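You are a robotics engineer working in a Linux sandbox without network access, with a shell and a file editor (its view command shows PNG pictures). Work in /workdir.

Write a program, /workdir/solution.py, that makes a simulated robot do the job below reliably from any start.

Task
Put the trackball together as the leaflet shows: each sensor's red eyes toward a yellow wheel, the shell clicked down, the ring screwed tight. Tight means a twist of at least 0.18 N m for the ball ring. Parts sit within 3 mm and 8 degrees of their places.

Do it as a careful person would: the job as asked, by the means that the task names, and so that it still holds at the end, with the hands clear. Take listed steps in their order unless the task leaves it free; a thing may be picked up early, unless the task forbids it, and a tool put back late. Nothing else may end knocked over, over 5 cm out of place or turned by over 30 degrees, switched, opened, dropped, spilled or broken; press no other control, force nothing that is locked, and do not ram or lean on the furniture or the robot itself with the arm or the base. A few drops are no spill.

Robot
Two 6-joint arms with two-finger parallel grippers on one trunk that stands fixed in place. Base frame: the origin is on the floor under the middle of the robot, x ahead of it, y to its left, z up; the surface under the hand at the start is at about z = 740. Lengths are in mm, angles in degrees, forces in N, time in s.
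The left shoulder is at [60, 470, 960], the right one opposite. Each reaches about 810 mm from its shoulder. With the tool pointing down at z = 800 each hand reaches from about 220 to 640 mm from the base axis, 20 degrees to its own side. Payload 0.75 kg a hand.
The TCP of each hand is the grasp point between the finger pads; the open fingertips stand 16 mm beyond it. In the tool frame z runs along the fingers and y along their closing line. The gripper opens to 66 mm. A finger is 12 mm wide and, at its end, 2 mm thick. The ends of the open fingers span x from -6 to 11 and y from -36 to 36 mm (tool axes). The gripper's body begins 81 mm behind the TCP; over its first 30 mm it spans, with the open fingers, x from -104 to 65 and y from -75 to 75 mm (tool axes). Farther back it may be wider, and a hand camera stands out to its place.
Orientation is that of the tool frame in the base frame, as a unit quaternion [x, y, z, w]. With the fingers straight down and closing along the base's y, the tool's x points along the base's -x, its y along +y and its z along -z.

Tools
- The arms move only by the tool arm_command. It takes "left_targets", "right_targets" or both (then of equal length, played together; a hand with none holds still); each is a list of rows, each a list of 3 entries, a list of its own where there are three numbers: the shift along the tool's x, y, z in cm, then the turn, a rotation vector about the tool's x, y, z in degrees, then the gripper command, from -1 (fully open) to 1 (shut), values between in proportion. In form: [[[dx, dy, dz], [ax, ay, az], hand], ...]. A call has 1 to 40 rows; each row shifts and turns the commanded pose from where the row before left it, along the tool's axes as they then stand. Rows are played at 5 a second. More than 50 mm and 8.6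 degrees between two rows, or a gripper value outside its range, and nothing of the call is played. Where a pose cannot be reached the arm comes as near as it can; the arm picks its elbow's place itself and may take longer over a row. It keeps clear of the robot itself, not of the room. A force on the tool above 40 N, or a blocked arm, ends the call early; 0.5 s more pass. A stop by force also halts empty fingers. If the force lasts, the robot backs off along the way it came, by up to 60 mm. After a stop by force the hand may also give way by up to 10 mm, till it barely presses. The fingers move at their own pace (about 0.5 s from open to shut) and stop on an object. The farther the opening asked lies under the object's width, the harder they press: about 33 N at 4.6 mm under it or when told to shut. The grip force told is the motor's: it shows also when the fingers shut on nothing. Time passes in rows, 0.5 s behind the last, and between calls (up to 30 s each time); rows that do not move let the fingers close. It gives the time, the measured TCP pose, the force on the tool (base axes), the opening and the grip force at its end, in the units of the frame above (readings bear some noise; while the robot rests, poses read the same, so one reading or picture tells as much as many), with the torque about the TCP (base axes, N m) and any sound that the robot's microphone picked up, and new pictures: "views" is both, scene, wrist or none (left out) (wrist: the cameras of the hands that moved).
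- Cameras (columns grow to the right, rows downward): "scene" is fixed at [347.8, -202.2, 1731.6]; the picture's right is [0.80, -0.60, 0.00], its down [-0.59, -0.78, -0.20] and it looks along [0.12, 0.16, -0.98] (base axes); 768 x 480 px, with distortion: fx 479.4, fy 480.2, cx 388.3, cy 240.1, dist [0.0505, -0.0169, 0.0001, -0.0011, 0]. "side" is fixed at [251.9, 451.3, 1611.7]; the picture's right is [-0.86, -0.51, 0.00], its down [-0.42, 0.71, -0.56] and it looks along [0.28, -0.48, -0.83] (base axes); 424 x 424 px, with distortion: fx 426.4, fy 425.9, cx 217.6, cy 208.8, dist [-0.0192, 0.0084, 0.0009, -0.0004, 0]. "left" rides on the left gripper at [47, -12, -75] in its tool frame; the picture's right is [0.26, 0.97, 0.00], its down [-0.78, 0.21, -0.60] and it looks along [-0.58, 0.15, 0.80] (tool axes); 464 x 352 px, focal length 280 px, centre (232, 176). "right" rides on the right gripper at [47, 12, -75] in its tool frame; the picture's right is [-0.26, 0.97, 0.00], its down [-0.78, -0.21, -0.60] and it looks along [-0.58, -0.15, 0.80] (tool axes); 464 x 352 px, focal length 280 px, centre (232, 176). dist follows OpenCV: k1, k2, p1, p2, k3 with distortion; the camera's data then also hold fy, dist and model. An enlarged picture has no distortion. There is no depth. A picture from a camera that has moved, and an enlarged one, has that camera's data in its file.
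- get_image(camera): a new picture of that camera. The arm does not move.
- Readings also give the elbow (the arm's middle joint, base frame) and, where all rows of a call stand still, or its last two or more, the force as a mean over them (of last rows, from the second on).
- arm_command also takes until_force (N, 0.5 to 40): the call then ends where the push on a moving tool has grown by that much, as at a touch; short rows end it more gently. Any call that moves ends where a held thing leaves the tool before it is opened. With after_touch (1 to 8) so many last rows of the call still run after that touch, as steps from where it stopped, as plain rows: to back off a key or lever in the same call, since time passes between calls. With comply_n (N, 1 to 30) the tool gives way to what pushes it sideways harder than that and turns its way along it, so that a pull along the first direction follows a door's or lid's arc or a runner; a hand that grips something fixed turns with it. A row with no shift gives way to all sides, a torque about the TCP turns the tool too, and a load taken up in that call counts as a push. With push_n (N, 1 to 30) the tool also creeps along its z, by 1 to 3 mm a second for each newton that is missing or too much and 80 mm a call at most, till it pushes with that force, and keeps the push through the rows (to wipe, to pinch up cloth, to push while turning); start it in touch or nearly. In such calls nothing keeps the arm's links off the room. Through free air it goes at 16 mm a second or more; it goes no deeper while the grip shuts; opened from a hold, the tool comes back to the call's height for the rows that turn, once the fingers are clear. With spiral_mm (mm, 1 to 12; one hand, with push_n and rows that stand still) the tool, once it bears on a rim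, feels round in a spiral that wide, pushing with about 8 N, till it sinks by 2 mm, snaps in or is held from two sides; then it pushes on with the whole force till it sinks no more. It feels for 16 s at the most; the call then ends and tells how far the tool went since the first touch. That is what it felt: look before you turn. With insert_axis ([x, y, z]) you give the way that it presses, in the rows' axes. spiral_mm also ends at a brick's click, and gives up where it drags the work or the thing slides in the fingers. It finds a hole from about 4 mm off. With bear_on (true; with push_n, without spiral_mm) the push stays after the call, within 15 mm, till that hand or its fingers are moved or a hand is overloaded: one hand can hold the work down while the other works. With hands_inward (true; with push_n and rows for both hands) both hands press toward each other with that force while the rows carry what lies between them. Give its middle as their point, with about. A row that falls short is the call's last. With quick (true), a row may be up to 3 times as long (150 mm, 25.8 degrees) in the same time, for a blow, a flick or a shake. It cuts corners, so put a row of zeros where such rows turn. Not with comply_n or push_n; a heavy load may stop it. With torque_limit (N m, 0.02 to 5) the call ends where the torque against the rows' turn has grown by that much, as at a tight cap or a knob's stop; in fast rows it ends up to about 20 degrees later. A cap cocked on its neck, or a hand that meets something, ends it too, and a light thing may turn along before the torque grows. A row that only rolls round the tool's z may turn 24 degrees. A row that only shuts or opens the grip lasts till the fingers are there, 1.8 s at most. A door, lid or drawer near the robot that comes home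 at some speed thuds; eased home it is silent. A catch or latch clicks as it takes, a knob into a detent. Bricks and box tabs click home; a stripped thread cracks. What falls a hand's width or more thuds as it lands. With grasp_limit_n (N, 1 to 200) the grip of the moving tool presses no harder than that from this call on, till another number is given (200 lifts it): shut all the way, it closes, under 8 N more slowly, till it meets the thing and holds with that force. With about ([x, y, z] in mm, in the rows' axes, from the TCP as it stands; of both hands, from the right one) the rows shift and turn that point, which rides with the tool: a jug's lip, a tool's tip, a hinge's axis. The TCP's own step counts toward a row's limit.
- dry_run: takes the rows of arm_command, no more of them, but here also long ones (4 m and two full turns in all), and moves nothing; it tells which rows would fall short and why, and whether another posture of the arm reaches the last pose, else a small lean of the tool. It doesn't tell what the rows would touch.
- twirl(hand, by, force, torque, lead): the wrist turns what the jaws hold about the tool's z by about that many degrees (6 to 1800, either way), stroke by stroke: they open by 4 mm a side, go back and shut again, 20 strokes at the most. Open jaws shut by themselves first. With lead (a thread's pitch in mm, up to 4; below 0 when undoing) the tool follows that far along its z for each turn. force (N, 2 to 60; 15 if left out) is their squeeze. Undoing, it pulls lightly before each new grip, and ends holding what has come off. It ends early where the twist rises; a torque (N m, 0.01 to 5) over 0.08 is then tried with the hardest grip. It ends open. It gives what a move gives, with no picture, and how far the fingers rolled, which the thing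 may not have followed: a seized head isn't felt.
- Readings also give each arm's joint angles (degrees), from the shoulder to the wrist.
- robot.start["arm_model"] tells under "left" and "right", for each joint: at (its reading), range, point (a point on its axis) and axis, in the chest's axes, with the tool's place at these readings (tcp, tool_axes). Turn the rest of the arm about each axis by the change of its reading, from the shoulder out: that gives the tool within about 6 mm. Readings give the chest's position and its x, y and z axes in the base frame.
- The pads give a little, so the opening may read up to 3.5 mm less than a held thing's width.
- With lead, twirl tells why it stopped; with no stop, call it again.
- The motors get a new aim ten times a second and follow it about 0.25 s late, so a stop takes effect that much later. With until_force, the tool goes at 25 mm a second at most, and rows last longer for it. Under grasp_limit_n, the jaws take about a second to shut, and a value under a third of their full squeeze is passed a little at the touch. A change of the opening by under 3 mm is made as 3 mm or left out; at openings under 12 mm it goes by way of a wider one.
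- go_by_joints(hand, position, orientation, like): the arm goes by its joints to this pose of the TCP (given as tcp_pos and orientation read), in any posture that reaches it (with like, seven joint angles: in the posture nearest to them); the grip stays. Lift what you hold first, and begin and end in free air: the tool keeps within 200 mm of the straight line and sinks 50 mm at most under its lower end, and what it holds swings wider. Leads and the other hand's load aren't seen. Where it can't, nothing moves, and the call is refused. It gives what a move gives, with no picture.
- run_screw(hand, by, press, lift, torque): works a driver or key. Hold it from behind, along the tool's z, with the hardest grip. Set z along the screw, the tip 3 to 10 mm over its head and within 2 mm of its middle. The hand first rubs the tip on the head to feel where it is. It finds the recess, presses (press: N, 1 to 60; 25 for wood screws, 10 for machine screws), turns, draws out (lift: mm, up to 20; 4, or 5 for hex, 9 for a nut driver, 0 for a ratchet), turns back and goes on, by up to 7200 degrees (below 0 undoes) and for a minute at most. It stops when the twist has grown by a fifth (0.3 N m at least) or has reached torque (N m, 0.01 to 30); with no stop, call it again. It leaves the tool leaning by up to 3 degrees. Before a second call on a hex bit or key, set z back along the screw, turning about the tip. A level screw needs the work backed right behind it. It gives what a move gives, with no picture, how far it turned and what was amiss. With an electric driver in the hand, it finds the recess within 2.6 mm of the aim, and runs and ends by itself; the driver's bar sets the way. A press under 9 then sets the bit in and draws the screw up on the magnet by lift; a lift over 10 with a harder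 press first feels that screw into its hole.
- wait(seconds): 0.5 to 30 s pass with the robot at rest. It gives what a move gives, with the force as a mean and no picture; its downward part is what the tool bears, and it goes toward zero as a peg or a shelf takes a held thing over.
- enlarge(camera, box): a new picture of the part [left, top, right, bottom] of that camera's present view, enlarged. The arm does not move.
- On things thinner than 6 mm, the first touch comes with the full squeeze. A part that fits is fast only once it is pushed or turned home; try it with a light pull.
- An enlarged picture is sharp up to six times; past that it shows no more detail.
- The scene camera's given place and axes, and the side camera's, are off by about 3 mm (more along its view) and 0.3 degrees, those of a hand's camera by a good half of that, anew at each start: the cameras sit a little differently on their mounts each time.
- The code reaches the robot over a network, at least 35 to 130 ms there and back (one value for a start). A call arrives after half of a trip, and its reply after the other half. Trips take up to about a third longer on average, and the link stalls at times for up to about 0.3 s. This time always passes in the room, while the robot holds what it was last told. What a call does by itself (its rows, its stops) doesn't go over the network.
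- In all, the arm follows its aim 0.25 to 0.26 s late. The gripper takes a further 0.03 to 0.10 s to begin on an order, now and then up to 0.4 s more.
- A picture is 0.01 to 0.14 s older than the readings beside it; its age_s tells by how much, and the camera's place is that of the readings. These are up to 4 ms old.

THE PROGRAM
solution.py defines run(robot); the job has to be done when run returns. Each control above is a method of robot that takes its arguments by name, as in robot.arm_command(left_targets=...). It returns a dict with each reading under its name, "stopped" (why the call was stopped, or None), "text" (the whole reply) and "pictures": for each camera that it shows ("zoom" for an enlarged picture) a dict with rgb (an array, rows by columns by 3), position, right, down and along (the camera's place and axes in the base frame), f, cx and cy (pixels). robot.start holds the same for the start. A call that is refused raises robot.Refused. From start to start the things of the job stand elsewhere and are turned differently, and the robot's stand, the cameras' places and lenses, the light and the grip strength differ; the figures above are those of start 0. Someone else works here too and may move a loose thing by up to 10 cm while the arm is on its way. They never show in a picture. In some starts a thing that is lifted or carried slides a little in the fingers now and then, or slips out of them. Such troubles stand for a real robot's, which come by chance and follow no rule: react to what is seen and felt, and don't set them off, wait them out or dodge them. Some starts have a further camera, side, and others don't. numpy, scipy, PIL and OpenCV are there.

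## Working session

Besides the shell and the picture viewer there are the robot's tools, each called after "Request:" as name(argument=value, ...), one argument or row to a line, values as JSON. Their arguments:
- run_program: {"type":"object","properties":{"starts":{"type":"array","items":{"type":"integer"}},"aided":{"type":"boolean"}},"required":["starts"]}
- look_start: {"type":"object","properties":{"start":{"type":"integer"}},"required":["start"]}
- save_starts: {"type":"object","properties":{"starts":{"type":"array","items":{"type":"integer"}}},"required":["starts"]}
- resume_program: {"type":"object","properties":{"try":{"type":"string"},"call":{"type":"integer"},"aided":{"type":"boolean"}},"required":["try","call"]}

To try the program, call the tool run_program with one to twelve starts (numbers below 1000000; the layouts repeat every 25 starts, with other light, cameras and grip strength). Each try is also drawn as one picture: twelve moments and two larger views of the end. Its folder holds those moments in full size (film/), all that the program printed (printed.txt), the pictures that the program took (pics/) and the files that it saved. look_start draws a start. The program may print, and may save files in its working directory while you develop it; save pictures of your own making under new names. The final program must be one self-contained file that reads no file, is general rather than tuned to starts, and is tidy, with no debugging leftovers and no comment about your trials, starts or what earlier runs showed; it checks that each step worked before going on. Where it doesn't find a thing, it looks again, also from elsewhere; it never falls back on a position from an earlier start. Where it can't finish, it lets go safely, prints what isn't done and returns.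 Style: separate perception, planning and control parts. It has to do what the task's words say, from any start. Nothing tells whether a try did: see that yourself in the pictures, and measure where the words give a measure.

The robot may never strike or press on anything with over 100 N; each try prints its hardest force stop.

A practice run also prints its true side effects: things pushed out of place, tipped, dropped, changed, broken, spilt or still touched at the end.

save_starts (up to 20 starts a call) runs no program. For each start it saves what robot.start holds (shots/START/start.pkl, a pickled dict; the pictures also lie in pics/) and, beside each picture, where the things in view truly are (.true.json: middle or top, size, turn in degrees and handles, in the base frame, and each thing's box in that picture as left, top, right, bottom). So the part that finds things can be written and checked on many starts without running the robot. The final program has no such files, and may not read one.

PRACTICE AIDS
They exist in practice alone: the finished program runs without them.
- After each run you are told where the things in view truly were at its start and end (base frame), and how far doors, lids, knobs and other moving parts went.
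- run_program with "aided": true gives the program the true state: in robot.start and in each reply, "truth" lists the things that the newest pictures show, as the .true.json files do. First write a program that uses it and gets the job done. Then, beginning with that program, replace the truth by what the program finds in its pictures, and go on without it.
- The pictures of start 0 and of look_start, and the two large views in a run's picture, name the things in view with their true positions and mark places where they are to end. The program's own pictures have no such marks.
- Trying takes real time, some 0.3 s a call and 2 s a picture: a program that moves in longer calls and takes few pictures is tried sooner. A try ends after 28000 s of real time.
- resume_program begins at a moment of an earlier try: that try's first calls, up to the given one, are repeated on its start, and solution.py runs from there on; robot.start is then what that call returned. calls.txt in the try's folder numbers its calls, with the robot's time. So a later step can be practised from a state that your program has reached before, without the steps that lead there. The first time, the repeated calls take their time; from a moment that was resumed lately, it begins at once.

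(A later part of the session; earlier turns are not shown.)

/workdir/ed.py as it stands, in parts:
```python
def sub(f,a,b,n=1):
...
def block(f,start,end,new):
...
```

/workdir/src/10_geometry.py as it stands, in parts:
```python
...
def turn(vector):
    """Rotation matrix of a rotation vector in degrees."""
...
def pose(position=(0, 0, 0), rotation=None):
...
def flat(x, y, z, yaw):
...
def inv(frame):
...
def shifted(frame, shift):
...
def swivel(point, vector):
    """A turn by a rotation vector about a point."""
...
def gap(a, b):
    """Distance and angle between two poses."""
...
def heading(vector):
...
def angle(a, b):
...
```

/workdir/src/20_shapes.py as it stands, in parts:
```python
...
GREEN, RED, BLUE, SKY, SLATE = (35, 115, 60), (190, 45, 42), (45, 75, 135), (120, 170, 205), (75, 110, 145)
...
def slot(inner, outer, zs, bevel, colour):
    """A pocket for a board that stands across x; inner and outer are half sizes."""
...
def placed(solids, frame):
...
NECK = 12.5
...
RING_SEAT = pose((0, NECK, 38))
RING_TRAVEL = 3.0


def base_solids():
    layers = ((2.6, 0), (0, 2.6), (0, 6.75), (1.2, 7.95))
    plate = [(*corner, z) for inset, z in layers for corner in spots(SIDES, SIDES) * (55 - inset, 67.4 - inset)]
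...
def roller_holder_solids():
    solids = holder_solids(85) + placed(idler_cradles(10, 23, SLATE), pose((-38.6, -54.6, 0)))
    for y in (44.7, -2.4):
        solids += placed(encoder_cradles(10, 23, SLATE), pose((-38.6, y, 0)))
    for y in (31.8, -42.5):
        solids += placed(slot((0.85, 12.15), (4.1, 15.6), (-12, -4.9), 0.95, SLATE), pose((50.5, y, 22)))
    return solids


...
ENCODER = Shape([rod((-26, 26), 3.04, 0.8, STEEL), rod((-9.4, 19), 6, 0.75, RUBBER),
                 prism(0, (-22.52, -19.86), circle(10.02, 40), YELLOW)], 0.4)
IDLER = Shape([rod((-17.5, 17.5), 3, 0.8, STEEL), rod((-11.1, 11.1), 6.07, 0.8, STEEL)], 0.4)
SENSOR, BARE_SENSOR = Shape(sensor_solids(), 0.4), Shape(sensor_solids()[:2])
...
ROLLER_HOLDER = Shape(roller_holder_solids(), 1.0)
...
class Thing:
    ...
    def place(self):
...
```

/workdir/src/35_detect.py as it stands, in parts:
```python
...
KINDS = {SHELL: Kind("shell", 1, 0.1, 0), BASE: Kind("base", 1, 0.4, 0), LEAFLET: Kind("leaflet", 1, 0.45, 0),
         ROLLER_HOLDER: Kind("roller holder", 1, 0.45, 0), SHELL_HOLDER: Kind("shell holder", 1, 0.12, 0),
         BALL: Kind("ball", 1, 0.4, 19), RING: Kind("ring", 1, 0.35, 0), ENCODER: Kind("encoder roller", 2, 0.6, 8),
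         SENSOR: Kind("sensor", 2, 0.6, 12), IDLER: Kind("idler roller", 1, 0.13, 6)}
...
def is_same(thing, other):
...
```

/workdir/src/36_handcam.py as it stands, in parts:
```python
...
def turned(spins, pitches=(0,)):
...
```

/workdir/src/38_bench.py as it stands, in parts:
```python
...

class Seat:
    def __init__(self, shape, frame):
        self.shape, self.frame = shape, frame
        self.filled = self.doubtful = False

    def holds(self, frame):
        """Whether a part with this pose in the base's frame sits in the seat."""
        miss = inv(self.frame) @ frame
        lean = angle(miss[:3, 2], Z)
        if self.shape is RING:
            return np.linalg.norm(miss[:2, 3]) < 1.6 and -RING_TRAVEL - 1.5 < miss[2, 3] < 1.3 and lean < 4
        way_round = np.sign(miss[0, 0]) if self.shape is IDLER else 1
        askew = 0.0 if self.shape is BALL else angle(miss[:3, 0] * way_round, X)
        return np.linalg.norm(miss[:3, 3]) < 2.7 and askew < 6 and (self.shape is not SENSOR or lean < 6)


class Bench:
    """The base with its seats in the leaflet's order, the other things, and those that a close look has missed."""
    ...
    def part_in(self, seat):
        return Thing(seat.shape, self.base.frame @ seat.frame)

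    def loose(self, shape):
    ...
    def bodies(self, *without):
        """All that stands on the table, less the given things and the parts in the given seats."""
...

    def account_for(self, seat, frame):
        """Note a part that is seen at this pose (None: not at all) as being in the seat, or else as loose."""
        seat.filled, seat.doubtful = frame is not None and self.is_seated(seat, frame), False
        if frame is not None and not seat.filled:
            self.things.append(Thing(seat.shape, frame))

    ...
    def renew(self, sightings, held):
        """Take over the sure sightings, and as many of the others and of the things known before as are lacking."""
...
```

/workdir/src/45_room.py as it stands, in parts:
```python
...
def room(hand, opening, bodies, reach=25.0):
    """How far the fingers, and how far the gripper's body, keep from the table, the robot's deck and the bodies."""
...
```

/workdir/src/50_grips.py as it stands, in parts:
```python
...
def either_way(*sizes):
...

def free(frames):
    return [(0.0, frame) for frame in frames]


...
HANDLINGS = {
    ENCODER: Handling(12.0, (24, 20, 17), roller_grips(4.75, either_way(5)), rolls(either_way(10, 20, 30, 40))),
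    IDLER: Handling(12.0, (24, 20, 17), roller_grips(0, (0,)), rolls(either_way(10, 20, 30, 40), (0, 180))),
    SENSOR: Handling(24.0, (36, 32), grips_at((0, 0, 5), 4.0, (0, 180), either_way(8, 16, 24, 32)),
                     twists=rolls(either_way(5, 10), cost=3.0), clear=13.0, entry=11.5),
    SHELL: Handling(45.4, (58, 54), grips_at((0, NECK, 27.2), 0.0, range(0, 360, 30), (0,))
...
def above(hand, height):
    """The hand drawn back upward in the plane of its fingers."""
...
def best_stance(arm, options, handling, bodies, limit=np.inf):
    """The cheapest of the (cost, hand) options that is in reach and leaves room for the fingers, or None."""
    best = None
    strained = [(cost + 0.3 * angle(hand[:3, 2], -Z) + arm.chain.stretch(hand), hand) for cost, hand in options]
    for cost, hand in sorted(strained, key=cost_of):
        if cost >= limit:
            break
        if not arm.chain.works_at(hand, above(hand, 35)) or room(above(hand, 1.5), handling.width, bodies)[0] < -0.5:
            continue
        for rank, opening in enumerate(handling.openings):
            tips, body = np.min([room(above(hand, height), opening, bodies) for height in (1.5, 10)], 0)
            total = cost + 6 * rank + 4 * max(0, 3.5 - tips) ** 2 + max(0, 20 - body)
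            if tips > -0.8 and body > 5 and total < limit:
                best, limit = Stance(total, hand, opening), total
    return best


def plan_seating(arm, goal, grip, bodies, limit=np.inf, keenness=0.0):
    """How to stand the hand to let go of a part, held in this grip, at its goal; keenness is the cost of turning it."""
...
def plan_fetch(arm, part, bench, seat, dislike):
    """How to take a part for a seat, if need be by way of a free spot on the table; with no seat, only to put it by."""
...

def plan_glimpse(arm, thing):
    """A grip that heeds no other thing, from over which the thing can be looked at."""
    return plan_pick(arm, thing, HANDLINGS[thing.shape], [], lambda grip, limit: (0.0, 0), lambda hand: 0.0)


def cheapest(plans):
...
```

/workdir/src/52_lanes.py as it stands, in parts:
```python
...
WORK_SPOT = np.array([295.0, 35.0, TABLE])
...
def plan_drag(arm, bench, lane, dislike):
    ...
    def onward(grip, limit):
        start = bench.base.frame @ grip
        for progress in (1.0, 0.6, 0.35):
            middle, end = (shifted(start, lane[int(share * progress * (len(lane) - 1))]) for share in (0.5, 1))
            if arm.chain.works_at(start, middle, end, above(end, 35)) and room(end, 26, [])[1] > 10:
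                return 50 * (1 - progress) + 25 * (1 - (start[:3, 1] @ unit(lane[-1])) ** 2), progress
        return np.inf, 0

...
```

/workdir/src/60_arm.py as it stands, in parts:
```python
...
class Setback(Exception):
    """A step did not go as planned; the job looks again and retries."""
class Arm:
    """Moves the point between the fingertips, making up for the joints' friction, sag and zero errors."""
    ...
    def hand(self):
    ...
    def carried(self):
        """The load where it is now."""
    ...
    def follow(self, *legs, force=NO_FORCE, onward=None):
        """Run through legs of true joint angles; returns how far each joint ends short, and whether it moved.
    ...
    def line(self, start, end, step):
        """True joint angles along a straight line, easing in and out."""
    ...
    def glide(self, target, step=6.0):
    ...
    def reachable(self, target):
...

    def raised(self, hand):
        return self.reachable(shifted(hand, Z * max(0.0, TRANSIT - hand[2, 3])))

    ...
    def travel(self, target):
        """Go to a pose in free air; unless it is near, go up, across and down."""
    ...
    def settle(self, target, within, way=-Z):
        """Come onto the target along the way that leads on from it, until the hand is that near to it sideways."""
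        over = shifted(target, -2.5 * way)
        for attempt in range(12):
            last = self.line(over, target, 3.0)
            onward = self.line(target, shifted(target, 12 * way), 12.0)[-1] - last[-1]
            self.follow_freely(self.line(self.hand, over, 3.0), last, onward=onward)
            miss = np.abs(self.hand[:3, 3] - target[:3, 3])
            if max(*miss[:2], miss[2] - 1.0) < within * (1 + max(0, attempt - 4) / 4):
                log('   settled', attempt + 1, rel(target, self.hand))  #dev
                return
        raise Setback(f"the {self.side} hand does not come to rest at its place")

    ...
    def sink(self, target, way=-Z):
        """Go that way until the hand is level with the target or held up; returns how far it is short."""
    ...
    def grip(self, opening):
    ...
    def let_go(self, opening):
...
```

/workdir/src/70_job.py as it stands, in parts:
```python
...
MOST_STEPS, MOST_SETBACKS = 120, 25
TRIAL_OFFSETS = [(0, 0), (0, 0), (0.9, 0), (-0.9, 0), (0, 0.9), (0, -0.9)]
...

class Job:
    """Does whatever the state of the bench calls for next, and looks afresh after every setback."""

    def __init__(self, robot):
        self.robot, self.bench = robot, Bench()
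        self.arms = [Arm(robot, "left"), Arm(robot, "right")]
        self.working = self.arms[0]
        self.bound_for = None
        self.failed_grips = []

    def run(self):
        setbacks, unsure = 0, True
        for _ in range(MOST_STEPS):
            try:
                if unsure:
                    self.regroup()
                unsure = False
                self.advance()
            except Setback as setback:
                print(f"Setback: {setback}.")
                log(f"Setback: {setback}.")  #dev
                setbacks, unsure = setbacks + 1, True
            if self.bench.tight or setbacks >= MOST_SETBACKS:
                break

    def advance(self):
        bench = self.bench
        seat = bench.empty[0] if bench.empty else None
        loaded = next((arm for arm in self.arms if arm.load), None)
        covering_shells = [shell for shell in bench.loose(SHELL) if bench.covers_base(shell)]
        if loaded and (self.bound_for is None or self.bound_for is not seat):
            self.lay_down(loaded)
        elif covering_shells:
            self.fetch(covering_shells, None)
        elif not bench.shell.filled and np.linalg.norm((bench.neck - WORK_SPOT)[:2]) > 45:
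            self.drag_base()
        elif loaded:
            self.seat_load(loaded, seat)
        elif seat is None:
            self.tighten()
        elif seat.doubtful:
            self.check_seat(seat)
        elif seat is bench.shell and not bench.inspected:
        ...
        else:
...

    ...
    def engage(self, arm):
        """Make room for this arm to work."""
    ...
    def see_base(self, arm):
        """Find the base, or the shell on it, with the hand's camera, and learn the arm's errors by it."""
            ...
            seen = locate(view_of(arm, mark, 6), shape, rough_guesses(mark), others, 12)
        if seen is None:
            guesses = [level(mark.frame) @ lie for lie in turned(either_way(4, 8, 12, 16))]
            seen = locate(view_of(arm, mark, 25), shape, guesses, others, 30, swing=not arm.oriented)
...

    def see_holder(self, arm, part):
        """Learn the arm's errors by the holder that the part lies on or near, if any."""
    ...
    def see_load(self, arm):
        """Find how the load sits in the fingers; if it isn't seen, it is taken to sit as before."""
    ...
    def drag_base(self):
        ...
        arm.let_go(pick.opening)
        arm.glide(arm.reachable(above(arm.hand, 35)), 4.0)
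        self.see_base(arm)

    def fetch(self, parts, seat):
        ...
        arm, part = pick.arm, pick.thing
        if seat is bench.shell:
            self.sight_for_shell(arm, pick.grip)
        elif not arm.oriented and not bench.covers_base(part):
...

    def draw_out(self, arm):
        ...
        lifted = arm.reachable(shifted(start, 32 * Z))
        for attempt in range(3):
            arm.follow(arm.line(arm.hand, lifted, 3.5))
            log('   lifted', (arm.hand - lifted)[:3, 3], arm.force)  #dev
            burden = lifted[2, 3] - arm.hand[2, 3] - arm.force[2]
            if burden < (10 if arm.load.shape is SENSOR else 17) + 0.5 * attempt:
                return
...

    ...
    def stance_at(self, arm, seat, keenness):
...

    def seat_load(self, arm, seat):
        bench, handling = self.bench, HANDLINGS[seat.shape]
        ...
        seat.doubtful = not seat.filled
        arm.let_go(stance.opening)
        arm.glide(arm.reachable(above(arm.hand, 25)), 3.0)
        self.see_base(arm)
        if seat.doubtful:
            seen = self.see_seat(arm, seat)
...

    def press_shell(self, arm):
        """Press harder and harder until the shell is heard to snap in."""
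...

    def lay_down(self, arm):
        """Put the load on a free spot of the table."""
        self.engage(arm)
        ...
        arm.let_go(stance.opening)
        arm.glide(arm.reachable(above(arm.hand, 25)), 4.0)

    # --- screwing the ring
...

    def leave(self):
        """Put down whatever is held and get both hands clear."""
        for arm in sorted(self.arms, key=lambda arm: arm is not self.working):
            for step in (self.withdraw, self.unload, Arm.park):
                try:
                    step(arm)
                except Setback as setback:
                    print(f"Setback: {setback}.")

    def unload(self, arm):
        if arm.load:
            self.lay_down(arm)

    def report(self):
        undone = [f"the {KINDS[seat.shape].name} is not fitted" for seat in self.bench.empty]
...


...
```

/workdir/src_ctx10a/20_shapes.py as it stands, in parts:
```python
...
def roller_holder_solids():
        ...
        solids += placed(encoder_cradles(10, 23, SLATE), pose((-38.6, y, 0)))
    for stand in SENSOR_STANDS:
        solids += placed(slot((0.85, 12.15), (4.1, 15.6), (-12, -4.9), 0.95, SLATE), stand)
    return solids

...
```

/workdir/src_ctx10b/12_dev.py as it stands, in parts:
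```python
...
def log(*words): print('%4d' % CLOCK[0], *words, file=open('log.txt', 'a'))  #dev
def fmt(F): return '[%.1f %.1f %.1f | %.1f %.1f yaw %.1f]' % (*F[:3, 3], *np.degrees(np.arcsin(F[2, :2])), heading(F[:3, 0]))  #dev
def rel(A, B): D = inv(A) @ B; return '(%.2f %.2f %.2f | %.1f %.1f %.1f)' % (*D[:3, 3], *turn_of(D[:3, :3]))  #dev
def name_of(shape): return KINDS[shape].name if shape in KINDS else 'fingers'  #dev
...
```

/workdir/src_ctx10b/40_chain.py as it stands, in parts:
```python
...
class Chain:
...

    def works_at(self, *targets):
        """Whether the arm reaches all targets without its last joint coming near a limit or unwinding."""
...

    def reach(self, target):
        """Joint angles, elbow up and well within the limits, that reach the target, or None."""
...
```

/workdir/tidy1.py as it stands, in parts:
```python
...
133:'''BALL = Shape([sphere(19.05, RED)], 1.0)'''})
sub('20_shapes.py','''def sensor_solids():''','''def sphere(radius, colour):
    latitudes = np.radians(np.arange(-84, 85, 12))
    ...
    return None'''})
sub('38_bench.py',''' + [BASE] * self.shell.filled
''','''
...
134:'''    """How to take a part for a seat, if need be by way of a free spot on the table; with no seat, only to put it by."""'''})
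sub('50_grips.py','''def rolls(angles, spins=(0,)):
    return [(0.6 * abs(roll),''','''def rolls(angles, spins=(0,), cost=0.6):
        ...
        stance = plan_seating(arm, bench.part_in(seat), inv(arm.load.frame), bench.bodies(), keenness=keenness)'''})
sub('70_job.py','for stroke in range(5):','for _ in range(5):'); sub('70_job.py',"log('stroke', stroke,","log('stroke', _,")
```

```bash
cd /workdir && cat src/35_detect.py; cat ed.py; cat build.py
```

```text
# ----------------------------------------------------------------------------- perception: finding the things

def colour_cues(tones):
    """For each kind of surface, how much every pixel of a map looks like it."""
    light, warm = tones.mean(-1), tones[..., 0] - tones[..., 2]
    green = tones[..., 1] - (tones[..., 0] + tones[..., 2]) / 2
    plain = ramp(np.abs(warm), 0.3, 0.16) * ramp(np.abs(green), 0.17, 0.09)
    return {"dark": ramp(light, -0.45, -0.75) * plain,
            "dim": ramp(light, 0.1, -0.1) * plain,
            "pale": ramp(light, -0.45, -0.15) * plain,
            "bright": ramp(light - cv2.GaussianBlur(light, (0, 0), 7), 0.0, 0.05) * plain,
            "blue": ramp(warm, -0.1, -0.22),
            "holder": ramp(warm, -0.1, -0.22),
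            "red": ramp(warm, 0.2, 0.5) * ramp(green, -0.1, -0.25),
            "yellow": cv2.dilate(ramp(warm, 0.2, 0.55) * ramp(green, -0.05, 0.05), np.ones((3, 3))),
            "green": cv2.dilate(ramp(green, 0.08, 0.2) * ramp(warm, 0.2, 0.0), np.ones((3, 3)))}


def edge_cues(tones, seen):
    """Cosine and sine of twice the direction across the edges of a map; both fade to nothing away from edges."""
    dx, dy = np.gradient(cv2.GaussianBlur(tones, (0, 0), 0.6), axis=(0, 1))
    xx, yy, xy = (cv2.GaussianBlur((a * b).mean(-1), (0, 0), 0.8) for a, b in ((dx, dx), (dy, dy), (dx, dy)))
    scale = xx + yy + max(0.01 ** 2, 5 * np.median((xx + yy)[seen]))
    return {"edge cos": (xx - yy) / scale, "edge sin": 2 * xy / scale}


def border(half_x, half_y, count=5, middle=(0, 0)):
    """Points along a rectangle, each with the direction across it."""
    along = np.linspace(-0.8, 0.8, count)
    return np.r_[across(spots(along * half_x, (-half_y, half_y)) + middle, 90),
                 across(spots((-half_x, half_x), along * half_y) + middle, 0)]


def rim(radius, count, middle=(0, 0)):
    return across(circle(radius, count) + middle, np.arange(count) * 360 / count)


def across(points, directions):
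    return np.insert(points, 2, directions, axis=1)


def holder_marks(half_width):
    return [("holder", 8, border(half_width - 7, 72, 6)), ("holder", 8, border(40, 40, 3)),
            ("-holder", 10, border(half_width + 8, 96, 6)), ("edge", 10, border(half_width, 85, 6))]


HOLDERS = (ROLLER_HOLDER, SHELL_HOLDER)
YAWS = dict.fromkeys((*HOLDERS, LEAFLET), (-135, -45)) | {BALL: (0, 1), RING: (0, 1), IDLER: (0, 180), SENSOR: (0, 180)}

# What a thing shows from above: a cue (with "-", its absence), its height over the table, and where it shows.
MARKS = {
    BASE: [("edge", 8, border(53, 65.5, 6)), ("dim", 8, spots((-35, 35), (-30, 5, 50))),
           ("green", 10, spots((-37, -14, 14, 37), (-50,)))],
    SHELL: [("edge", 35, border(55, 67.5, 6)), ("pale", 36, border(40, 35, 3, (0, 15))),
            ("edge", 40, np.r_[rim(20.5, 12, (0, NECK)), rim(25, 12, (0, NECK))]),
            ("edge", 38, np.r_[border(19.8, 10.7, 2, (-25.2, -49.7)), border(19.8, 10.7, 2, (25.2, -49.7))])],
    BALL: [("red", 30, circle(14, 8)), ("red", 30, circle(6, 3)), ("-red", 30, circle(25, 8))],
    RING: [("edge", 17, rim(26.3, 20)), ("edge", 17, rim(17.3, 16)), ("blue", 17, circle(21.5, 12))],
    ENCODER: [("dark", 15, spots((-4, 2, 8, 14), (-2, 2))), ("yellow", 17, spots((-21,), (-6, 0, 6))),
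              ("-dark", 15, spots((-2, 5, 12), (-11, 11)))],
    IDLER: [("bright", 12, spots((-7, 0, 7), (-2.5, 2.5))), ("-bright", 12, spots((-7, 0, 7), (-8.5, 8.5))),
            ("-blue", 12, spots((-14, -7, 0, 7, 14), (0,))), ("edge", 12, across(spots((-11, 11), (-3.5, 0, 3.5)), 0)),
            *[("edge", 12, across(spots((-7, -2, 2, 7), (s * 6,)), 90)) for s in SIDES]],
    SENSOR: [("green", 24, spots((0,), (-9, -3, 3, 9))), ("-green", 24, circle(22, 8))],
    ROLLER_HOLDER: holder_marks(85),
    SHELL_HOLDER: holder_marks(110),
    LEAFLET: [("edge", 2, across(spots(range(-200, 201, 20), (0,)), 90)),
              ("-edge", 2, across(spots((-228, -218, 218, 228), (0,)), 90)),
              ("pale", 8, spots(range(-200, 201, 20), (5,))), ("pale", 0, spots(range(-200, 201, 20), (-25,)))],
}


def candidates(chart, shape, count):
    """The places where the map looks most like the shape's marks: (score, x, y, yaw), the best first."""
    size = np.abs(shape.corners[:, :2]).max()
    step, pad = (1, 40) if size < 27 else (3, 240)
    layers = [np.pad(chart.cue(name.strip("-"), height, 0.4 * step + 0.3), pad) for name, height, _ in MARKS[shape]]
    rows, columns = chart.seen.shape
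    best, best_yaw = 0.0, 0.0
    for yaw in np.arange(*YAWS.get(shape, (-180, 180)), min(250 // size, 10)):
        score = 1.0
        for layer, (name, _, points) in zip(layers, MARKS[shape]):
            offsets = np.round(points[:, :2] @ turn(Z * yaw)[:2, :2].T).astype(int) + pad
            phases = np.exp(-2j * np.radians(points[:, -1] + yaw)).tolist() if "edge" in name else [1] * len(points)
            total = sum(phase * layer[i:i + rows:step, j:j + columns:step] for phase, (i, j) in zip(phases, offsets))
            share = np.maximum(total.real / len(points), 0)
            score = score * (1 - share if name[0] == "-" else share)
        best, best_yaw = np.maximum(best, score), np.where(score > best, yaw, best_yaw)
    peaks = np.argwhere((best == ndimage.maximum_filter(best, int(max(size, 20) / step))) & (best > 0.002))
    found = []
    for i, j in sorted(peaks.tolist(), key=lambda peak: -best[tuple(peak)]):
        x, y = TABLE_XS[0] + i * step, TABLE_YS[0] + j * step
        if len(found) < count and all(np.hypot(x - other[1], y - other[2]) > 10 for other in found):
            found.append((best[i, j], x, y, best_yaw[i, j]))
    return found


# The kinds of things in the order in which they are sought; sure is the score from which a find is trusted,
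# rise the height of the thing's origin over what it lies on.
Kind = collections.namedtuple("Kind", "name count sure rise")
KINDS = {SHELL: Kind("shell", 1, 0.1, 0), BASE: Kind("base", 1, 0.4, 0), LEAFLET: Kind("leaflet", 1, 0.45, 0),
         ROLLER_HOLDER: Kind("roller holder", 1, 0.45, 0), SHELL_HOLDER: Kind("shell holder", 1, 0.12, 0),
         BALL: Kind("ball", 1, 0.4, 19), RING: Kind("ring", 1, 0.35, 0), ENCODER: Kind("encoder roller", 2, 0.6, 8),
         SENSOR: Kind("sensor", 2, 0.6, 12), IDLER: Kind("idler roller", 1, 0.13, 6)}
FIXTURES = (*HOLDERS, LEAFLET)
LEAST_TRUST = 0.35
LEVEL_SLACK = (40, 40, 0.1, 0.1, 0.1, 20)


def support(things, points, margin=0.0):
    """The height of the table or holder under each point; a holder counts from that margin within its rim."""
    heights = np.full(len(points), TABLE)
    for holder in [thing for thing in things if thing.shape in HOLDERS]:
        within = apply(inv(holder.frame), points) * [1, 1, 0] + Z * PLATE / 2
        heights[holder.shape.clearance(within) < -margin] = TABLE + PLATE
    return heights


def things_on(chart):
    """What a map shows or may show, as (trust, thing), each fitted to the best picture of it; a trust of 1 is sure."""
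    sightings, things = [], []
    for shape, kind in KINDS.items():
        for rank, (score, x, y, yaw) in enumerate(candidates(chart, shape, kind.count + 2)):
            trust = score / kind.sure if rank < kind.count else min(score / kind.sure, 0.8)
            if trust < (1 if shape in FIXTURES else LEAST_TRUST):
                break
            large = shape in (*FIXTURES, BASE, SHELL)
            height = TABLE + 8 * (shape is SHELL) if large else support(things, [(x, y, TABLE)])[0]
            frame = flat(x, y, height + kind.rise, yaw)
            if shape not in (LEAFLET, SENSOR):
                others = [thing.body for thing in things if thing.shape is SHELL and shape in HOLDERS]
                frame = matches(chart.view_of(frame[:3, 3]), shape, [frame], others, 9, LEVEL_SLACK)[0].frame
            sightings.append((trust, Thing(shape, frame)))
            if trust >= 1:
                things.append(sightings[-1][1])
                blank = {"holder": 0.0} if shape in HOLDERS else dict.fromkeys(chart.cues, 0.0) | {"holder": 0.6}
                chart.erase(things[-1], blank)
    return sightings


def is_same(thing, other):
    return thing.shape is other.shape and gap(thing.frame, other.frame)[0] < 20
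def sub(f,a,b,n=1):
    p='/workdir/src/'+f; s=open(p).read(); assert s.count(a)>=1,(f,a)
    if n==1: assert s.count(a)==1,(f,a,s.count(a))
    open(p,'w').write(s.replace(a,b))
def block(f,start,end,new):
    p='/workdir/src/'+f; s=open(p).read(); assert s.count(start)==1,(f,start,s.count(start)); i=s.index(start); j=s.index(end,i+1) if end else len(s)
    open(p,'w').write(s[:i]+new+s[j:])
import glob,sys,re
final='--final' in sys.argv
parts=[]
for f in sorted(glob.glob('/workdir/src/*.py')):
    lines=open(f).read().splitlines()
    if final: lines=[l for l in lines if not l.rstrip().endswith('#dev')]
    t='\n'.join(lines).strip('\n')
    if t: parts.append(t)
s='\n\n\n'.join(parts)+'\n'
open('/workdir/solution.py','w').write(s)
compile(s,'solution.py','exec'); print(len(s.splitlines()),'lines', 'final' if final else 'dev')
```

```bash
cd /workdir && grep -n -B14 "pick sensor left \[252" runs/048_start155/log.txt | cut -c1-420; grep -n -B10 "pick sensor right" runs/048_start145/log.txt | cut -c1-420; cat src/34_survey.py
```

```text
203- 529   see#54 sensor r12 s0.38 l0.66 /9 n142 (-12.14 8.11 -9.13 | 2.1 2.2 0.6)
204- 540   see#55 base r12 s0.82 l0.89 /2 n377 (1.26 0.63 -1.04 | -0.1 0.2 0.1)
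205- 540    base [303.3 24.9 739.8 | -0.0 -0.1 yaw 3.8] [ 1.48 -1.69  2.77 -1.03 -3.26  0.06]
206- 540   see#56 sensor r10 s0.77 l0.00 /9 n218 (4.26 -8.85 -1.83 | -0.2 -1.0 0.1)
207- 540   see#57 sensor r10 s0.61 l0.00 /9 n271 (-1.66 -12.02 0.53 | -0.0 0.0 -0.8)
208- 540   see#58 sensor r10 s0.70 l0.00 /9 n239 (4.04 3.52 -0.28 | 0.6 -1.2 0.2)
209- 540   see#59 sensor r10 s0.69 l0.00 /9 n235 (4.13 10.48 -3.77 | -0.3 -1.2 0.2)
210- 550   see#60 base r12 s0.77 l0.98 /3 n353 (-0.70 1.69 -0.07 | 0.4 -0.1 -0.0)
211- 550    base [302.5 25.2 740.0 | 0.0 0.1 yaw 3.8] [ 1.47 -1.7   2.76 -0.9  -3.45  0.05]
212- 550   see#61 sensor r10 s0.72 l0.00 /9 n99 (2.43 8.20 0.57 | 0.1 -0.1 -0.1)
213- 550   see#62 sensor r10 s0.65 l0.08 /9 n288 (0.15 9.23 2.71 | 0.4 1.5 0.2)
214- 550   see#63 sensor r10 s0.49 l0.00 /9 n113 (0.55 11.57 -6.14 | 13.3 3.7 179.0)
215- 550   see#64 sensor r10 s0.69 l0.30 /9 n304 (0.06 -7.45 0.39 | -0.3 -1.0 -3.3)
216- 569   see#65 sensor r18 s0.95 l0.99 /9 n126 (-1.39 -12.14 -14.68 | -23.3 0.3 -175.2)
217: 569 pick sensor left [252.6 56.1 759.6 | -1.3 1.2 yaw 3.2] cost 9 w 24.0 36 prog 1 tilt 2
427-1327   see#210 sensor r6 s0.73 l0.94 /7 n84 (4.38 0.10 1.73 | 0.7 2.7 4.4)
428-1336    settled 4 (0.50 0.27 -0.26 | -0.2 0.1 0.1)
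429-1337       sink (0.58 -1.23 -9.15 | 0.2 0.0 0.1) lag -0.1 [-4.2  7.1  1.9]
430-1339       sink (0.13 -2.10 -5.52 | 0.6 -0.0 -0.0) lag 0.2 [-4.3  6.9  2.9]
431-1340       sink (0.31 -0.49 -3.99 | 0.2 0.0 -0.0) lag 2.7 [-0.3  0.7  4.4]
432-1342       sink (0.36 -0.23 -3.79 | 0.1 0.0 -0.0) lag 6.5 [-3.6  5.5  8.1]
433-1342    width 35.0
434-1342 Setback: the grip on the sensor failed.
435-1355 survey scene shell(497 -145 749;-14)3.7 base(297 42 740;-169)2.2 leaflet(701 -106 740;-95)1.7 roller h(547 220 740;-93)2.0 shell ho(525 -205 738;-102)2.6 ball(547 -284 769;1)2.5 ring(455 -307 741;-1)1.9 sensor(299 242 752;10)1.7 idler ro(191 -435 750;16)0.4 idler ro(172 -397 746;83)0.4 idler ro(181 290 746;85)0.4
436-1366   see#211 sensor r18 s0.90 l0.80 /9 n177 (-9.61 -7.95 4.80 | 0.3 4.1 4.6)
437:1366 pick sensor right [350.7 22.6 758.9 | -7.6 1.9 yaw -164.0] cost 85 w 24.0 36 prog 1 tilt 25
# ----------------------------------------------------------------------------- perception: the table from above

TABLE_XS, TABLE_YS = (176, 720), (-520, 540)


def table_views(robot, camera, whole, detail=1.4):
    """Enlarged parts of a camera's whole view that cover the table with about so many pixels to the millimetre."""
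    points = grid(TABLE_XS, TABLE_YS, TABLE, 20.0)
    points = points[whole.inside(whole.project(points))]
    pixels, size = whole.project(points), whole.size * min(1.0, whole.scale(np.median(points, 0)) / detail)
    views = []
    for top in covering(pixels[:, 1], size[1], whole.size[1]):
        band = pixels[(pixels[:, 1] >= top) & (pixels[:, 1] <= top + size[1])]
        for left in covering(band[:, 0], size[0], whole.size[0]):
            box = np.r_[left, top, left + size[0], top + size[1]].round().astype(int).tolist()
            picture = robot.enlarge(camera=camera, box=box)["pictures"]["zoom"]
            views.append(View(picture, whole.frame))
    return views


def covering(values, length, limit):
    """Where the fewest overlapping stretches of that length begin that cover the values."""
    low, high = values.min(), max(values.max() - length, values.min())
    return np.clip(np.linspace(low, high, int(np.ceil((high - low) / (0.95 * length))) + 1), 0, limit - length)


class Map:
    """The table from straight above, a pixel to the millimetre; tones are log colours relative to the bare table."""

    HEIGHT = TABLE + 12

    def __init__(self, views, in_the_way=()):
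        self.views = views
        xs, ys = np.meshgrid(np.arange(*TABLE_XS), np.arange(*TABLE_YS), indexing="ij")
        points = np.stack([xs, ys, np.full(xs.shape, self.HEIGHT)], -1)
        log, depth = np.zeros(points.shape, np.float32), np.zeros(xs.shape)
        for view in views:
            pixels = view.project(points)
            inside = np.minimum(pixels + 1, view.size - pixels).min(-1)
            tile = np.log(sample(view.rgb, pixels).astype(np.float32) + DARK_LEVEL)
            shared = (inside > 1) & (depth > 1)
            if shared.sum() > 200:
                tile += np.median(log[shared] - tile[shared], 0)
            log[inside > depth] = tile[inside > depth]
            depth = np.maximum(depth, inside)
        hidden = first_hits(views[0], views[0].project(points).reshape(-1, 2), in_the_way)[1].reshape(depth.shape) >= 0
        self.seen = (depth > 0) & ~hidden
        self.tones = (log - self.bare_table(log)) * self.seen[..., None]
        self.cues = colour_cues(self.tones) | edge_cues(self.tones, self.seen)

    def cue(self, name, height, blur):
        """A cue where it belongs if it lies at that height over the table."""
        if name == "edge":
            return self.cue("edge cos", height, blur) + 1j * self.cue("edge sin", height, blur)
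        x, y, z = self.views[0].frame[:3, 3] - (TABLE_XS[0], TABLE_YS[0], 0)
        scale = (z - TABLE - height) / (z - self.HEIGHT)
        warp = np.array([[scale, 0, y * (1 - scale)], [0, scale, x * (1 - scale)]])
        return cv2.GaussianBlur(cv2.warpAffine(self.cues[name], warp, self.seen.shape[::-1]), (0, 0), blur)

    def view_of(self, point):
        return max(self.views, key=lambda view: np.minimum(view.project(point), view.size - view.project(point)).min())

    def erase(self, thing, values):
        """Set cues to these values where a thing has been found."""
        eye, corners = self.views[0].frame[:3, 3], apply(thing.frame, thing.shape.corners)
        points = eye + (corners - eye) * (eye[2] - self.HEIGHT) / np.maximum(eye[2] - corners[:, 2:], 20)
        outline = cv2.convexHull((points[:, 1::-1] - (TABLE_YS[0], TABLE_XS[0])).round().astype(np.int32))
        for name, value in values.items():
            cv2.fillConvexPoly(self.cues[name], outline, value)
            cv2.polylines(self.cues[name], [outline], True, value, 15 if thing.shape is LEAFLET else 4)

    def bare_table(self, log):
        """The table's log colour, filled in smoothly under the things on it."""
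        small, seen = log[::8, ::8], self.seen[::8, ::8]
        table = np.median(small[seen], 0) * np.ones_like(small)
        for blur, band in ((20, 0.3), (12, 0.2), (7, 0.14), (5, 0.1), (4, 0.1)):
            miss = small - table
            tint = np.linalg.norm(miss - miss.mean(-1, keepdims=True), axis=-1)
            weight = (seen * np.exp(-(miss.mean(-1) / band) ** 2 - (tint / 0.035) ** 2))[..., None].astype(np.float32)
            density = cv2.GaussianBlur(weight, (0, 0), blur)[..., None] + 0.03
            table = table + cv2.GaussianBlur(weight * miss, (0, 0), blur) / density
        return cv2.resize(table, log.shape[1::-1])
```

```bash
cd /workdir && cp -r src src_ctx11a && grep -n "works_at" src/*.py && cat > e1.py <<'E'
from ed import *
block('40_chain.py','    def works_at(self, *targets):','    def reach(self, target):','''    def strain(self, *targets):
        """A cost of the last joint nearing its limit at the targets; infinite if it must unwind or one is too far."""
        postures = [self.reach(target) for target in targets]
        if any(joints is None for joints in postures):
            return np.inf
        rolls = np.array(postures)[:, 5]
        return 0.8 * max(0.0, np.abs(rolls).max() - 144) if np.abs(rolls).max() < 164 and np.ptp(rolls) < 90 else np.inf

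''')
sub('50_grips.py','''        if not arm.chain.works_at(hand, above(hand, 35)) or room(above(hand, 1.5), handling.width, bodies)[0] < -0.5:
            continue
''','''        cost += arm.chain.strain(hand, above(hand, 35))
        if cost >= limit or room(above(hand, 1.5), handling.width, bodies)[0] < -0.5:
            continue
''')
sub('52_lanes.py','''            if arm.chain.works_at(start, middle, end, above(end, 35)) and room(end, 26, [])[1] > 10:''',
'''            if arm.chain.strain(start, middle, end, above(end, 35)) < np.inf and room(end, 26, [])[1] > 10:''')
sub('50_grips.py','''def free(frames):''','''def leans(foot, rolls, pitches):
    """Leans about the foot of a board, out of which its slot rights it."""
    return [(6 * abs(roll) + 4 * abs(pitch), swivel(foot, (roll, pitch, 0))) for roll in rolls for pitch in pitches]


def free(frames):''')
sub('50_grips.py','''                     twists=rolls(either_way(5, 10), cost=3.0), clear=13.0, entry=11.5),''',
'''                     leans(-12 * Z, either_way(3), either_way(4, 8)), rolls(either_way(5, 10), cost=3.0),
                     clear=13.0, entry=11.5),''')
E
python e1.py && python build.py && cat > tp4.py <<'E'
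from lab import *
import sys
from multiprocessing import Pool
BY={v[0]:k for k,v in KINDS.items()}
FOUND=pickle.load(open('found.pkl','rb'))
class Rb: pass
def one(a):
    s,k=a; rng=np.random.default_rng(s*100+k)
    r=Rb(); r.start=pickle.load(open(f'shots/{s}/start.pkl','rb')); arms=[Arm(r,'left'),Arm(r,'right')]
    b=Bench(); b.renew([(2,Thing(BY[n],f)) for n,f in FOUND[s]],[])
    yaw=rng.uniform(-180,180); neck=WORK_SPOT+np.r_[rng.uniform(-15,20),rng.uniform(-25,25),0]
    b.base.frame=flat(*neck,yaw)@pose((0,-NECK,0))
    b.things=[t for t in b.things if t.shape not in (ENCODER,IDLER)]
    for seat in b.seats[:4]: seat.filled=True
    far=max(b.loose(SENSOR),key=lambda t:t.place[0]); b.things=[t for t in b.things if t.shape is not SENSOR]
    h=b.loose(ROLLER_HOLDER)[0]
    t=Thing(SENSOR,flat(*far.place[:2],762,heading(h.frame[:3,0]))@pose(rotation=turn(Y*rng.uniform(0,6))@turn(X*rng.uniform(-1.5,1.5))))
    seat=b.seats[4]; t0=time.time()
    p=cheapest([plan_fetch(a,t,b,seat,lambda h:0) for a in arms]); dt=time.time()-t0
    if not p or not p.progress: return s,k,None
    base=b.base.frame; res=[]
    for i in range(12):
        b.base.frame=base@flat(*rng.normal(0,3,2),0,rng.normal(0,0.7))
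        load=inv(p.grip); load=swivel(-6*Z,Y*rng.choice([rng.normal(0,3),rng.uniform(-14,14)]))@load@pose(rng.normal(0,0.8,3),turn(X*rng.normal(0,2)))
        st=plan_seating(p.arm,b.part_in(seat),inv(load),b.bodies())
        res.append(-1 if st is None else gap(st.hand@load,b.part_in(seat).frame)[1])
    return s,k,(p.cost,angle(p.grip[:3,2],-Z),gap(p.offset,p.grip)[1],res,dt)
if __name__=='__main__':
    R=Pool(8).map(one,[(s,k) for s in range(25) for k in range(8)])
    ok=[r[2] for r in R if r[2]]; allr=np.array([r[3] for r in ok])
    print('no plan',[r[:2] for r in R if not r[2]],'infeasible %.3f leaned %.3f'%((allr<0).mean(),(allr>0.1).mean()),'time %.1f max %.1f'%(np.mean([r[4] for r in ok]),max(r[4] for r in ok)))
    print('pitch',collections.Counter(round(r[1]) for r in ok),'twist',collections.Counter(round(r[2]) for r in ok),'cost',np.percentile([r[0] for r in ok],[50,90,100]))
    for r in R:
        if r[2] and min(r[2][3])<0: print(r[0],r[1],np.round(r[2][:3]),np.round(r[2][3]))
E
nproc; export OMP_NUM_THREADS=1 OPENBLAS_NUM_THREADS=1; time python tp4.py
```

```text
src/40_chain.py:57:    def works_at(self, *targets):
src/50_grips.py:102:        if not arm.chain.works_at(hand, above(hand, 35)) or room(above(hand, 1.5), handling.width, bodies)[0] < -0.5:
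src/52_lanes.py:58:            if arm.chain.works_at(start, middle, end, above(end, 35)) and room(end, 26, [])[1] > 10:
2231 lines dev
2
no plan [] infeasible 0.003 leaned 0.050 time 0.4 max 1.1
pitch Counter({0: 98, 8: 78, 16: 20, 24: 4}) twist Counter({0: 165, 5: 30, 10: 5}) cost [ 9.64 32.75 62.08]
7 2 [44. 16.  0.] [ 4.  8.  4.  0.  0.  0.  0. -1.  4.  0.  0.  0.]
19 0 [52. 16.  5.] [ 4.  0.  0.  0.  4.  0. -1.  0.  4. -1.  0.  0.]
19 2 [62.  8. 10.] [ 0.  4.  0.  0.  0.  8.  4.  9. -1.  0.  0.  0.]
19 5 [52. 16.  5.] [ 0.  0.  0.  0.  0. -1.  0.  8.  8.  0.  8.  0.]
20 4 [28. 16.  0.] [ 0.  0.  0.  0.  0.  0.  0.  0.  0.  0. -1.  4.]
real	0m30.581s
user	0m59.633s
sys	0m0.326s
```

```bash
cd /workdir && cat > e2.py <<'E'
from ed import *
sub('20_shapes.py','''    for y in (31.8, -42.5):
        solids += placed(slot((0.85, 12.15), (4.1, 15.6), (-12, -4.9), 0.95, SLATE), pose((50.5, y, 22)))
''','''    for stand in SENSOR_STANDS:
        solids += placed(slot((0.85, 12.15), (4.1, 15.6), (-12, -4.9), 0.95, SLATE), stand)
''')
sub('20_shapes.py','''RING_TRAVEL = 3.0
''','''RING_TRAVEL = 3.0

# Places in the roller holder's frame.
SENSOR_STANDS = [pose((50.5, y, 22)) for y in (31.8, -42.5)]
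''')
sub('38_bench.py','''class Seat:
    def __init__(self, shape, frame):
        self.shape, self.frame = shape, frame
''','''class Seat:
    """A part's place in the base or, if one is given, in a holder."""

    def __init__(self, shape, frame, holder=None):
        self.shape, self.frame, self.holder = shape, frame, holder
''')
sub('38_bench.py','''        return Thing(seat.shape, self.base.frame @ seat.frame)
''','''        return Thing(seat.shape, (seat.holder or self.base).frame @ seat.frame)

    def free_stands(self):
        """The places in the roller holder where a sensor could stand, either way round."""
        stands = [Seat(SENSOR, frame @ spin, holder)
                  for holder in self.loose(ROLLER_HOLDER) for frame in SENSOR_STANDS for spin in turned((0, 180))]
        return [stand for stand in stands if not any(is_same(self.part_in(stand), thing) for thing in self.things)]
''')
sub('38_bench.py','''    def account_for(self, seat, frame):''','''    def is_fitted(self, shape, frame):
        """Whether a part that is seen at this pose is one of those in their seats."""
        return any(seat.filled and seat.shape is shape and gap(self.part_in(seat).frame, frame)[0] < 8
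                   for seat in self.seats)

    def account_for(self, seat, frame):''')
sub('50_grips.py','''def plan_glimpse(arm, thing):''','''def plan_stand(arm, bench):
    """The free stand into which the arm best puts the sensor that it holds, or None."""
    stances = {stand: plan_seating(arm, bench.part_in(stand), inv(arm.load.frame), bench.bodies())
               for stand in bench.free_stands()}
    return min(filter(stances.get, stances), key=lambda stand: stances[stand].cost, default=None)


def plan_glimpse(arm, thing):''')
sub('70_job.py','''            self.lay_down(loaded)
''','''            self.put_by(loaded)
''')
sub('70_job.py','''        if seen is None:
            self.bench.missed.append(part)''','''        if seen is None or self.bench.is_fitted(part.shape, seen):
            self.bench.missed.append(part)''')
block('70_job.py','    def seat_load(self, arm, seat):','        if seat is bench.shell:\n            self.press_shell(arm)','''    def see_bearer(self, arm, seat):
        if seat.holder:
            self.see_holder(arm, self.bench.part_in(seat))
        elif seat is not self.bench.shell:
            self.see_base(arm)

    def insert(self, arm, seat):
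        """Lower the load into a seat, trying a little to each side if it is held up; returns the opening to let go."""
        handling = HANDLINGS[seat.shape]
        self.engage(arm)
        arm.travel(shifted(self.stance_at(arm, seat, 0.02).hand, Z * 36))
        self.see_bearer(arm, seat)
        for offset in TRIAL_OFFSETS:
            arm.travel(shifted(self.stance_at(arm, seat, 0.3).hand, Z * (handling.entry + 5)))
            self.see_bearer(arm, seat)
            self.see_load(arm)
            stance = self.stance_at(arm, seat, 0.3)
            hand = shifted(stance.hand, self.bench.part_in(seat).frame[:3, :2] @ offset)
            log('   stance %.0f' % stance.cost, rel(self.bench.part_in(seat).frame, stance.hand @ arm.load.frame))  #dev
            arm.settle(shifted(hand, Z * handling.entry), 0.5)
            arm.sounds = ""
            arm.sink(shifted(hand, -Z * (0 if any(handling.drops) else 3)))
            log('   down', rel(self.bench.part_in(seat).frame, arm.carried.frame))  #dev
            if arm.hand[2, 3] - hand[2, 3] < 3.2:
                return stance.opening
        self.bench.inspected = False
        raise Setback(f"the {KINDS[seat.shape].name} does not go into its seat")

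    def seat_load(self, arm, seat):
        bench = self.bench
        log('seat', name_of(seat.shape), arm.side)  #dev
        bench.inspected = bench.inspected and seat not in bench.inner
        opening = self.insert(arm, seat)
''')
sub('70_job.py','''        arm.let_go(stance.opening)
        arm.glide(arm.reachable(above(arm.hand, 25)), 3.0)
        self.see_base(arm)
''','''        arm.let_go(opening)
        arm.back_off(25, 3.0)
        self.see_base(arm)
''')
sub('70_job.py','''        arm.glide(arm.reachable(above(arm.hand, 35)), 4.0)
''','''        arm.back_off(35, 4.0)
''')
sub('70_job.py','''        arm.glide(arm.reachable(above(arm.hand, 25)), 4.0)
''','''        arm.back_off(25, 4.0)
''')
sub('60_arm.py','''    def raised(self, hand):''','''    def back_off(self, height, step):
        self.glide(self.reachable(above(self.hand, height)), step)

    def raised(self, hand):''')
sub('70_job.py','''    def lay_down(self, arm):
''','''    def put_by(self, arm):
        """Put the load where it can be taken anew: a sensor into a free stand, anything else on the table."""
        stand = arm.load.shape is SENSOR and plan_stand(arm, self.bench)
        if not stand:
            self.lay_down(arm)
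            return
        log('stand', fmt(self.bench.part_in(stand).frame))  #dev
        opening = self.insert(arm, stand)
        self.bench.things.append(self.bench.part_in(stand))
        arm.let_go(opening)
        arm.back_off(25, 3.0)

    def lay_down(self, arm):
''')
block('70_job.py','    def leave(self):','    def report(self):','''    def leave(self):
        """Put down whatever is held and get both hands clear."""
        for arm in sorted(self.arms, key=lambda arm: arm is not self.working):
            for step in (self.withdraw, self.put_by, self.lay_down, Arm.park):
                try:
                    if arm.load or step in (self.withdraw, Arm.park):
                        step(arm)
                except Setback as setback:
                    print(f"Setback: {setback}.")

''')
E
python e2.py && python build.py && python lint.py
```

```text
2275 lines dev
unused local onward {'limit'}
2275 lines; over 120 : 6 max 224
```

```bash
cd /workdir && cat > e3.py <<'E'
from ed import *
block('70_job.py','    def leave(self):','    def report(self):','''    def leave(self):
        """Put down whatever is held and get both hands clear."""
        for arm in sorted(self.arms, key=lambda arm: arm is not self.working):
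            attempt(self.withdraw, arm)
            for put in (self.put_by, self.lay_down):
                if arm.load:
                    attempt(put, arm)
            attempt(arm.park)

''')
block('70_job.py','    def run(self):','    def advance(self):','''    def run(self):
        setbacks, sure = 0, False
        for _ in range(MOST_STEPS):
            sure = (sure or attempt(self.regroup)) and attempt(self.advance)
            setbacks += not sure
            if self.bench.tight or setbacks >= MOST_SETBACKS:
                break

''')
sub('70_job.py','''class Job:''','''def attempt(step, *arguments):
    """Run a step; returns whether it went without a setback."""
    try:
        step(*arguments)
    except Setback as setback:
        print(f"Setback: {setback}.")
        log(f"Setback: {setback}.")  #dev
        return False
    return True


class Job:''')
sub('70_job.py','''        for attempt in range(3):
            arm.follow(arm.line(arm.hand, lifted, 3.5))''','''        for tries in range(3):
            arm.follow(arm.line(arm.hand, lifted, 3.5))''')
sub('70_job.py','17) + 0.5 * attempt:','17) + 0.5 * tries:')
sub('60_arm.py','for attempt in range(12):','for tries in range(12):')
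sub('60_arm.py','max(0, attempt - 4)','max(0, tries - 4)')
sub('60_arm.py',"log('   settled', attempt + 1,","log('   settled', tries + 1,")
E
python e3.py && python build.py && grep -n "attempt" solution.py && cat >> solution.py <<'E'


# ---- test harness
import random
def run(robot):
    job = Job(robot)
    rng = random.Random(int(robot.start["left_tcp_pos"][0] * 10))
    bench = job.bench
    bench.seats = bench.seats[3:5]
    real = job.stance_at
    state = {"refused": set()}
    normal = HANDLINGS[SENSOR].turns
    def stance_at(arm, seat, keenness):
        if not seat.holder and id(seat) not in state["refused"] and keenness > 0.1:
            state["refused"].add(id(seat))
            state["lean"] = (rng.choice((-3, 0, 3)), rng.choice((-8, -4, 4, 8)))
            log("TEST lean", state["lean"])
            job.bound_for = None
            raise Setback("forced")
        if not seat.holder and id(seat) in state["refused"]:
            HANDLINGS[SENSOR].turns = [(0, swivel(-12 * Z, (*state["lean"], 0)))] + [(c + 100, f) for c, f in normal]
        try:
            return real(arm, seat, keenness)
        finally:
            HANDLINGS[SENSOR].turns = normal
    job.stance_at = stance_at
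    def tighten():
        bench.tight = True
    job.tighten = tighten
    try:
        job.run()
    finally:
        job.leave()
        job.report()
E
```

```text
2278 lines dev
1790:def attempt(step, *arguments):
1814:            sure = (sure or attempt(self.regroup)) and attempt(self.advance)
2260:            attempt(self.withdraw, arm)
2263:                    attempt(put, arm)
2264:            attempt(arm.park)
```

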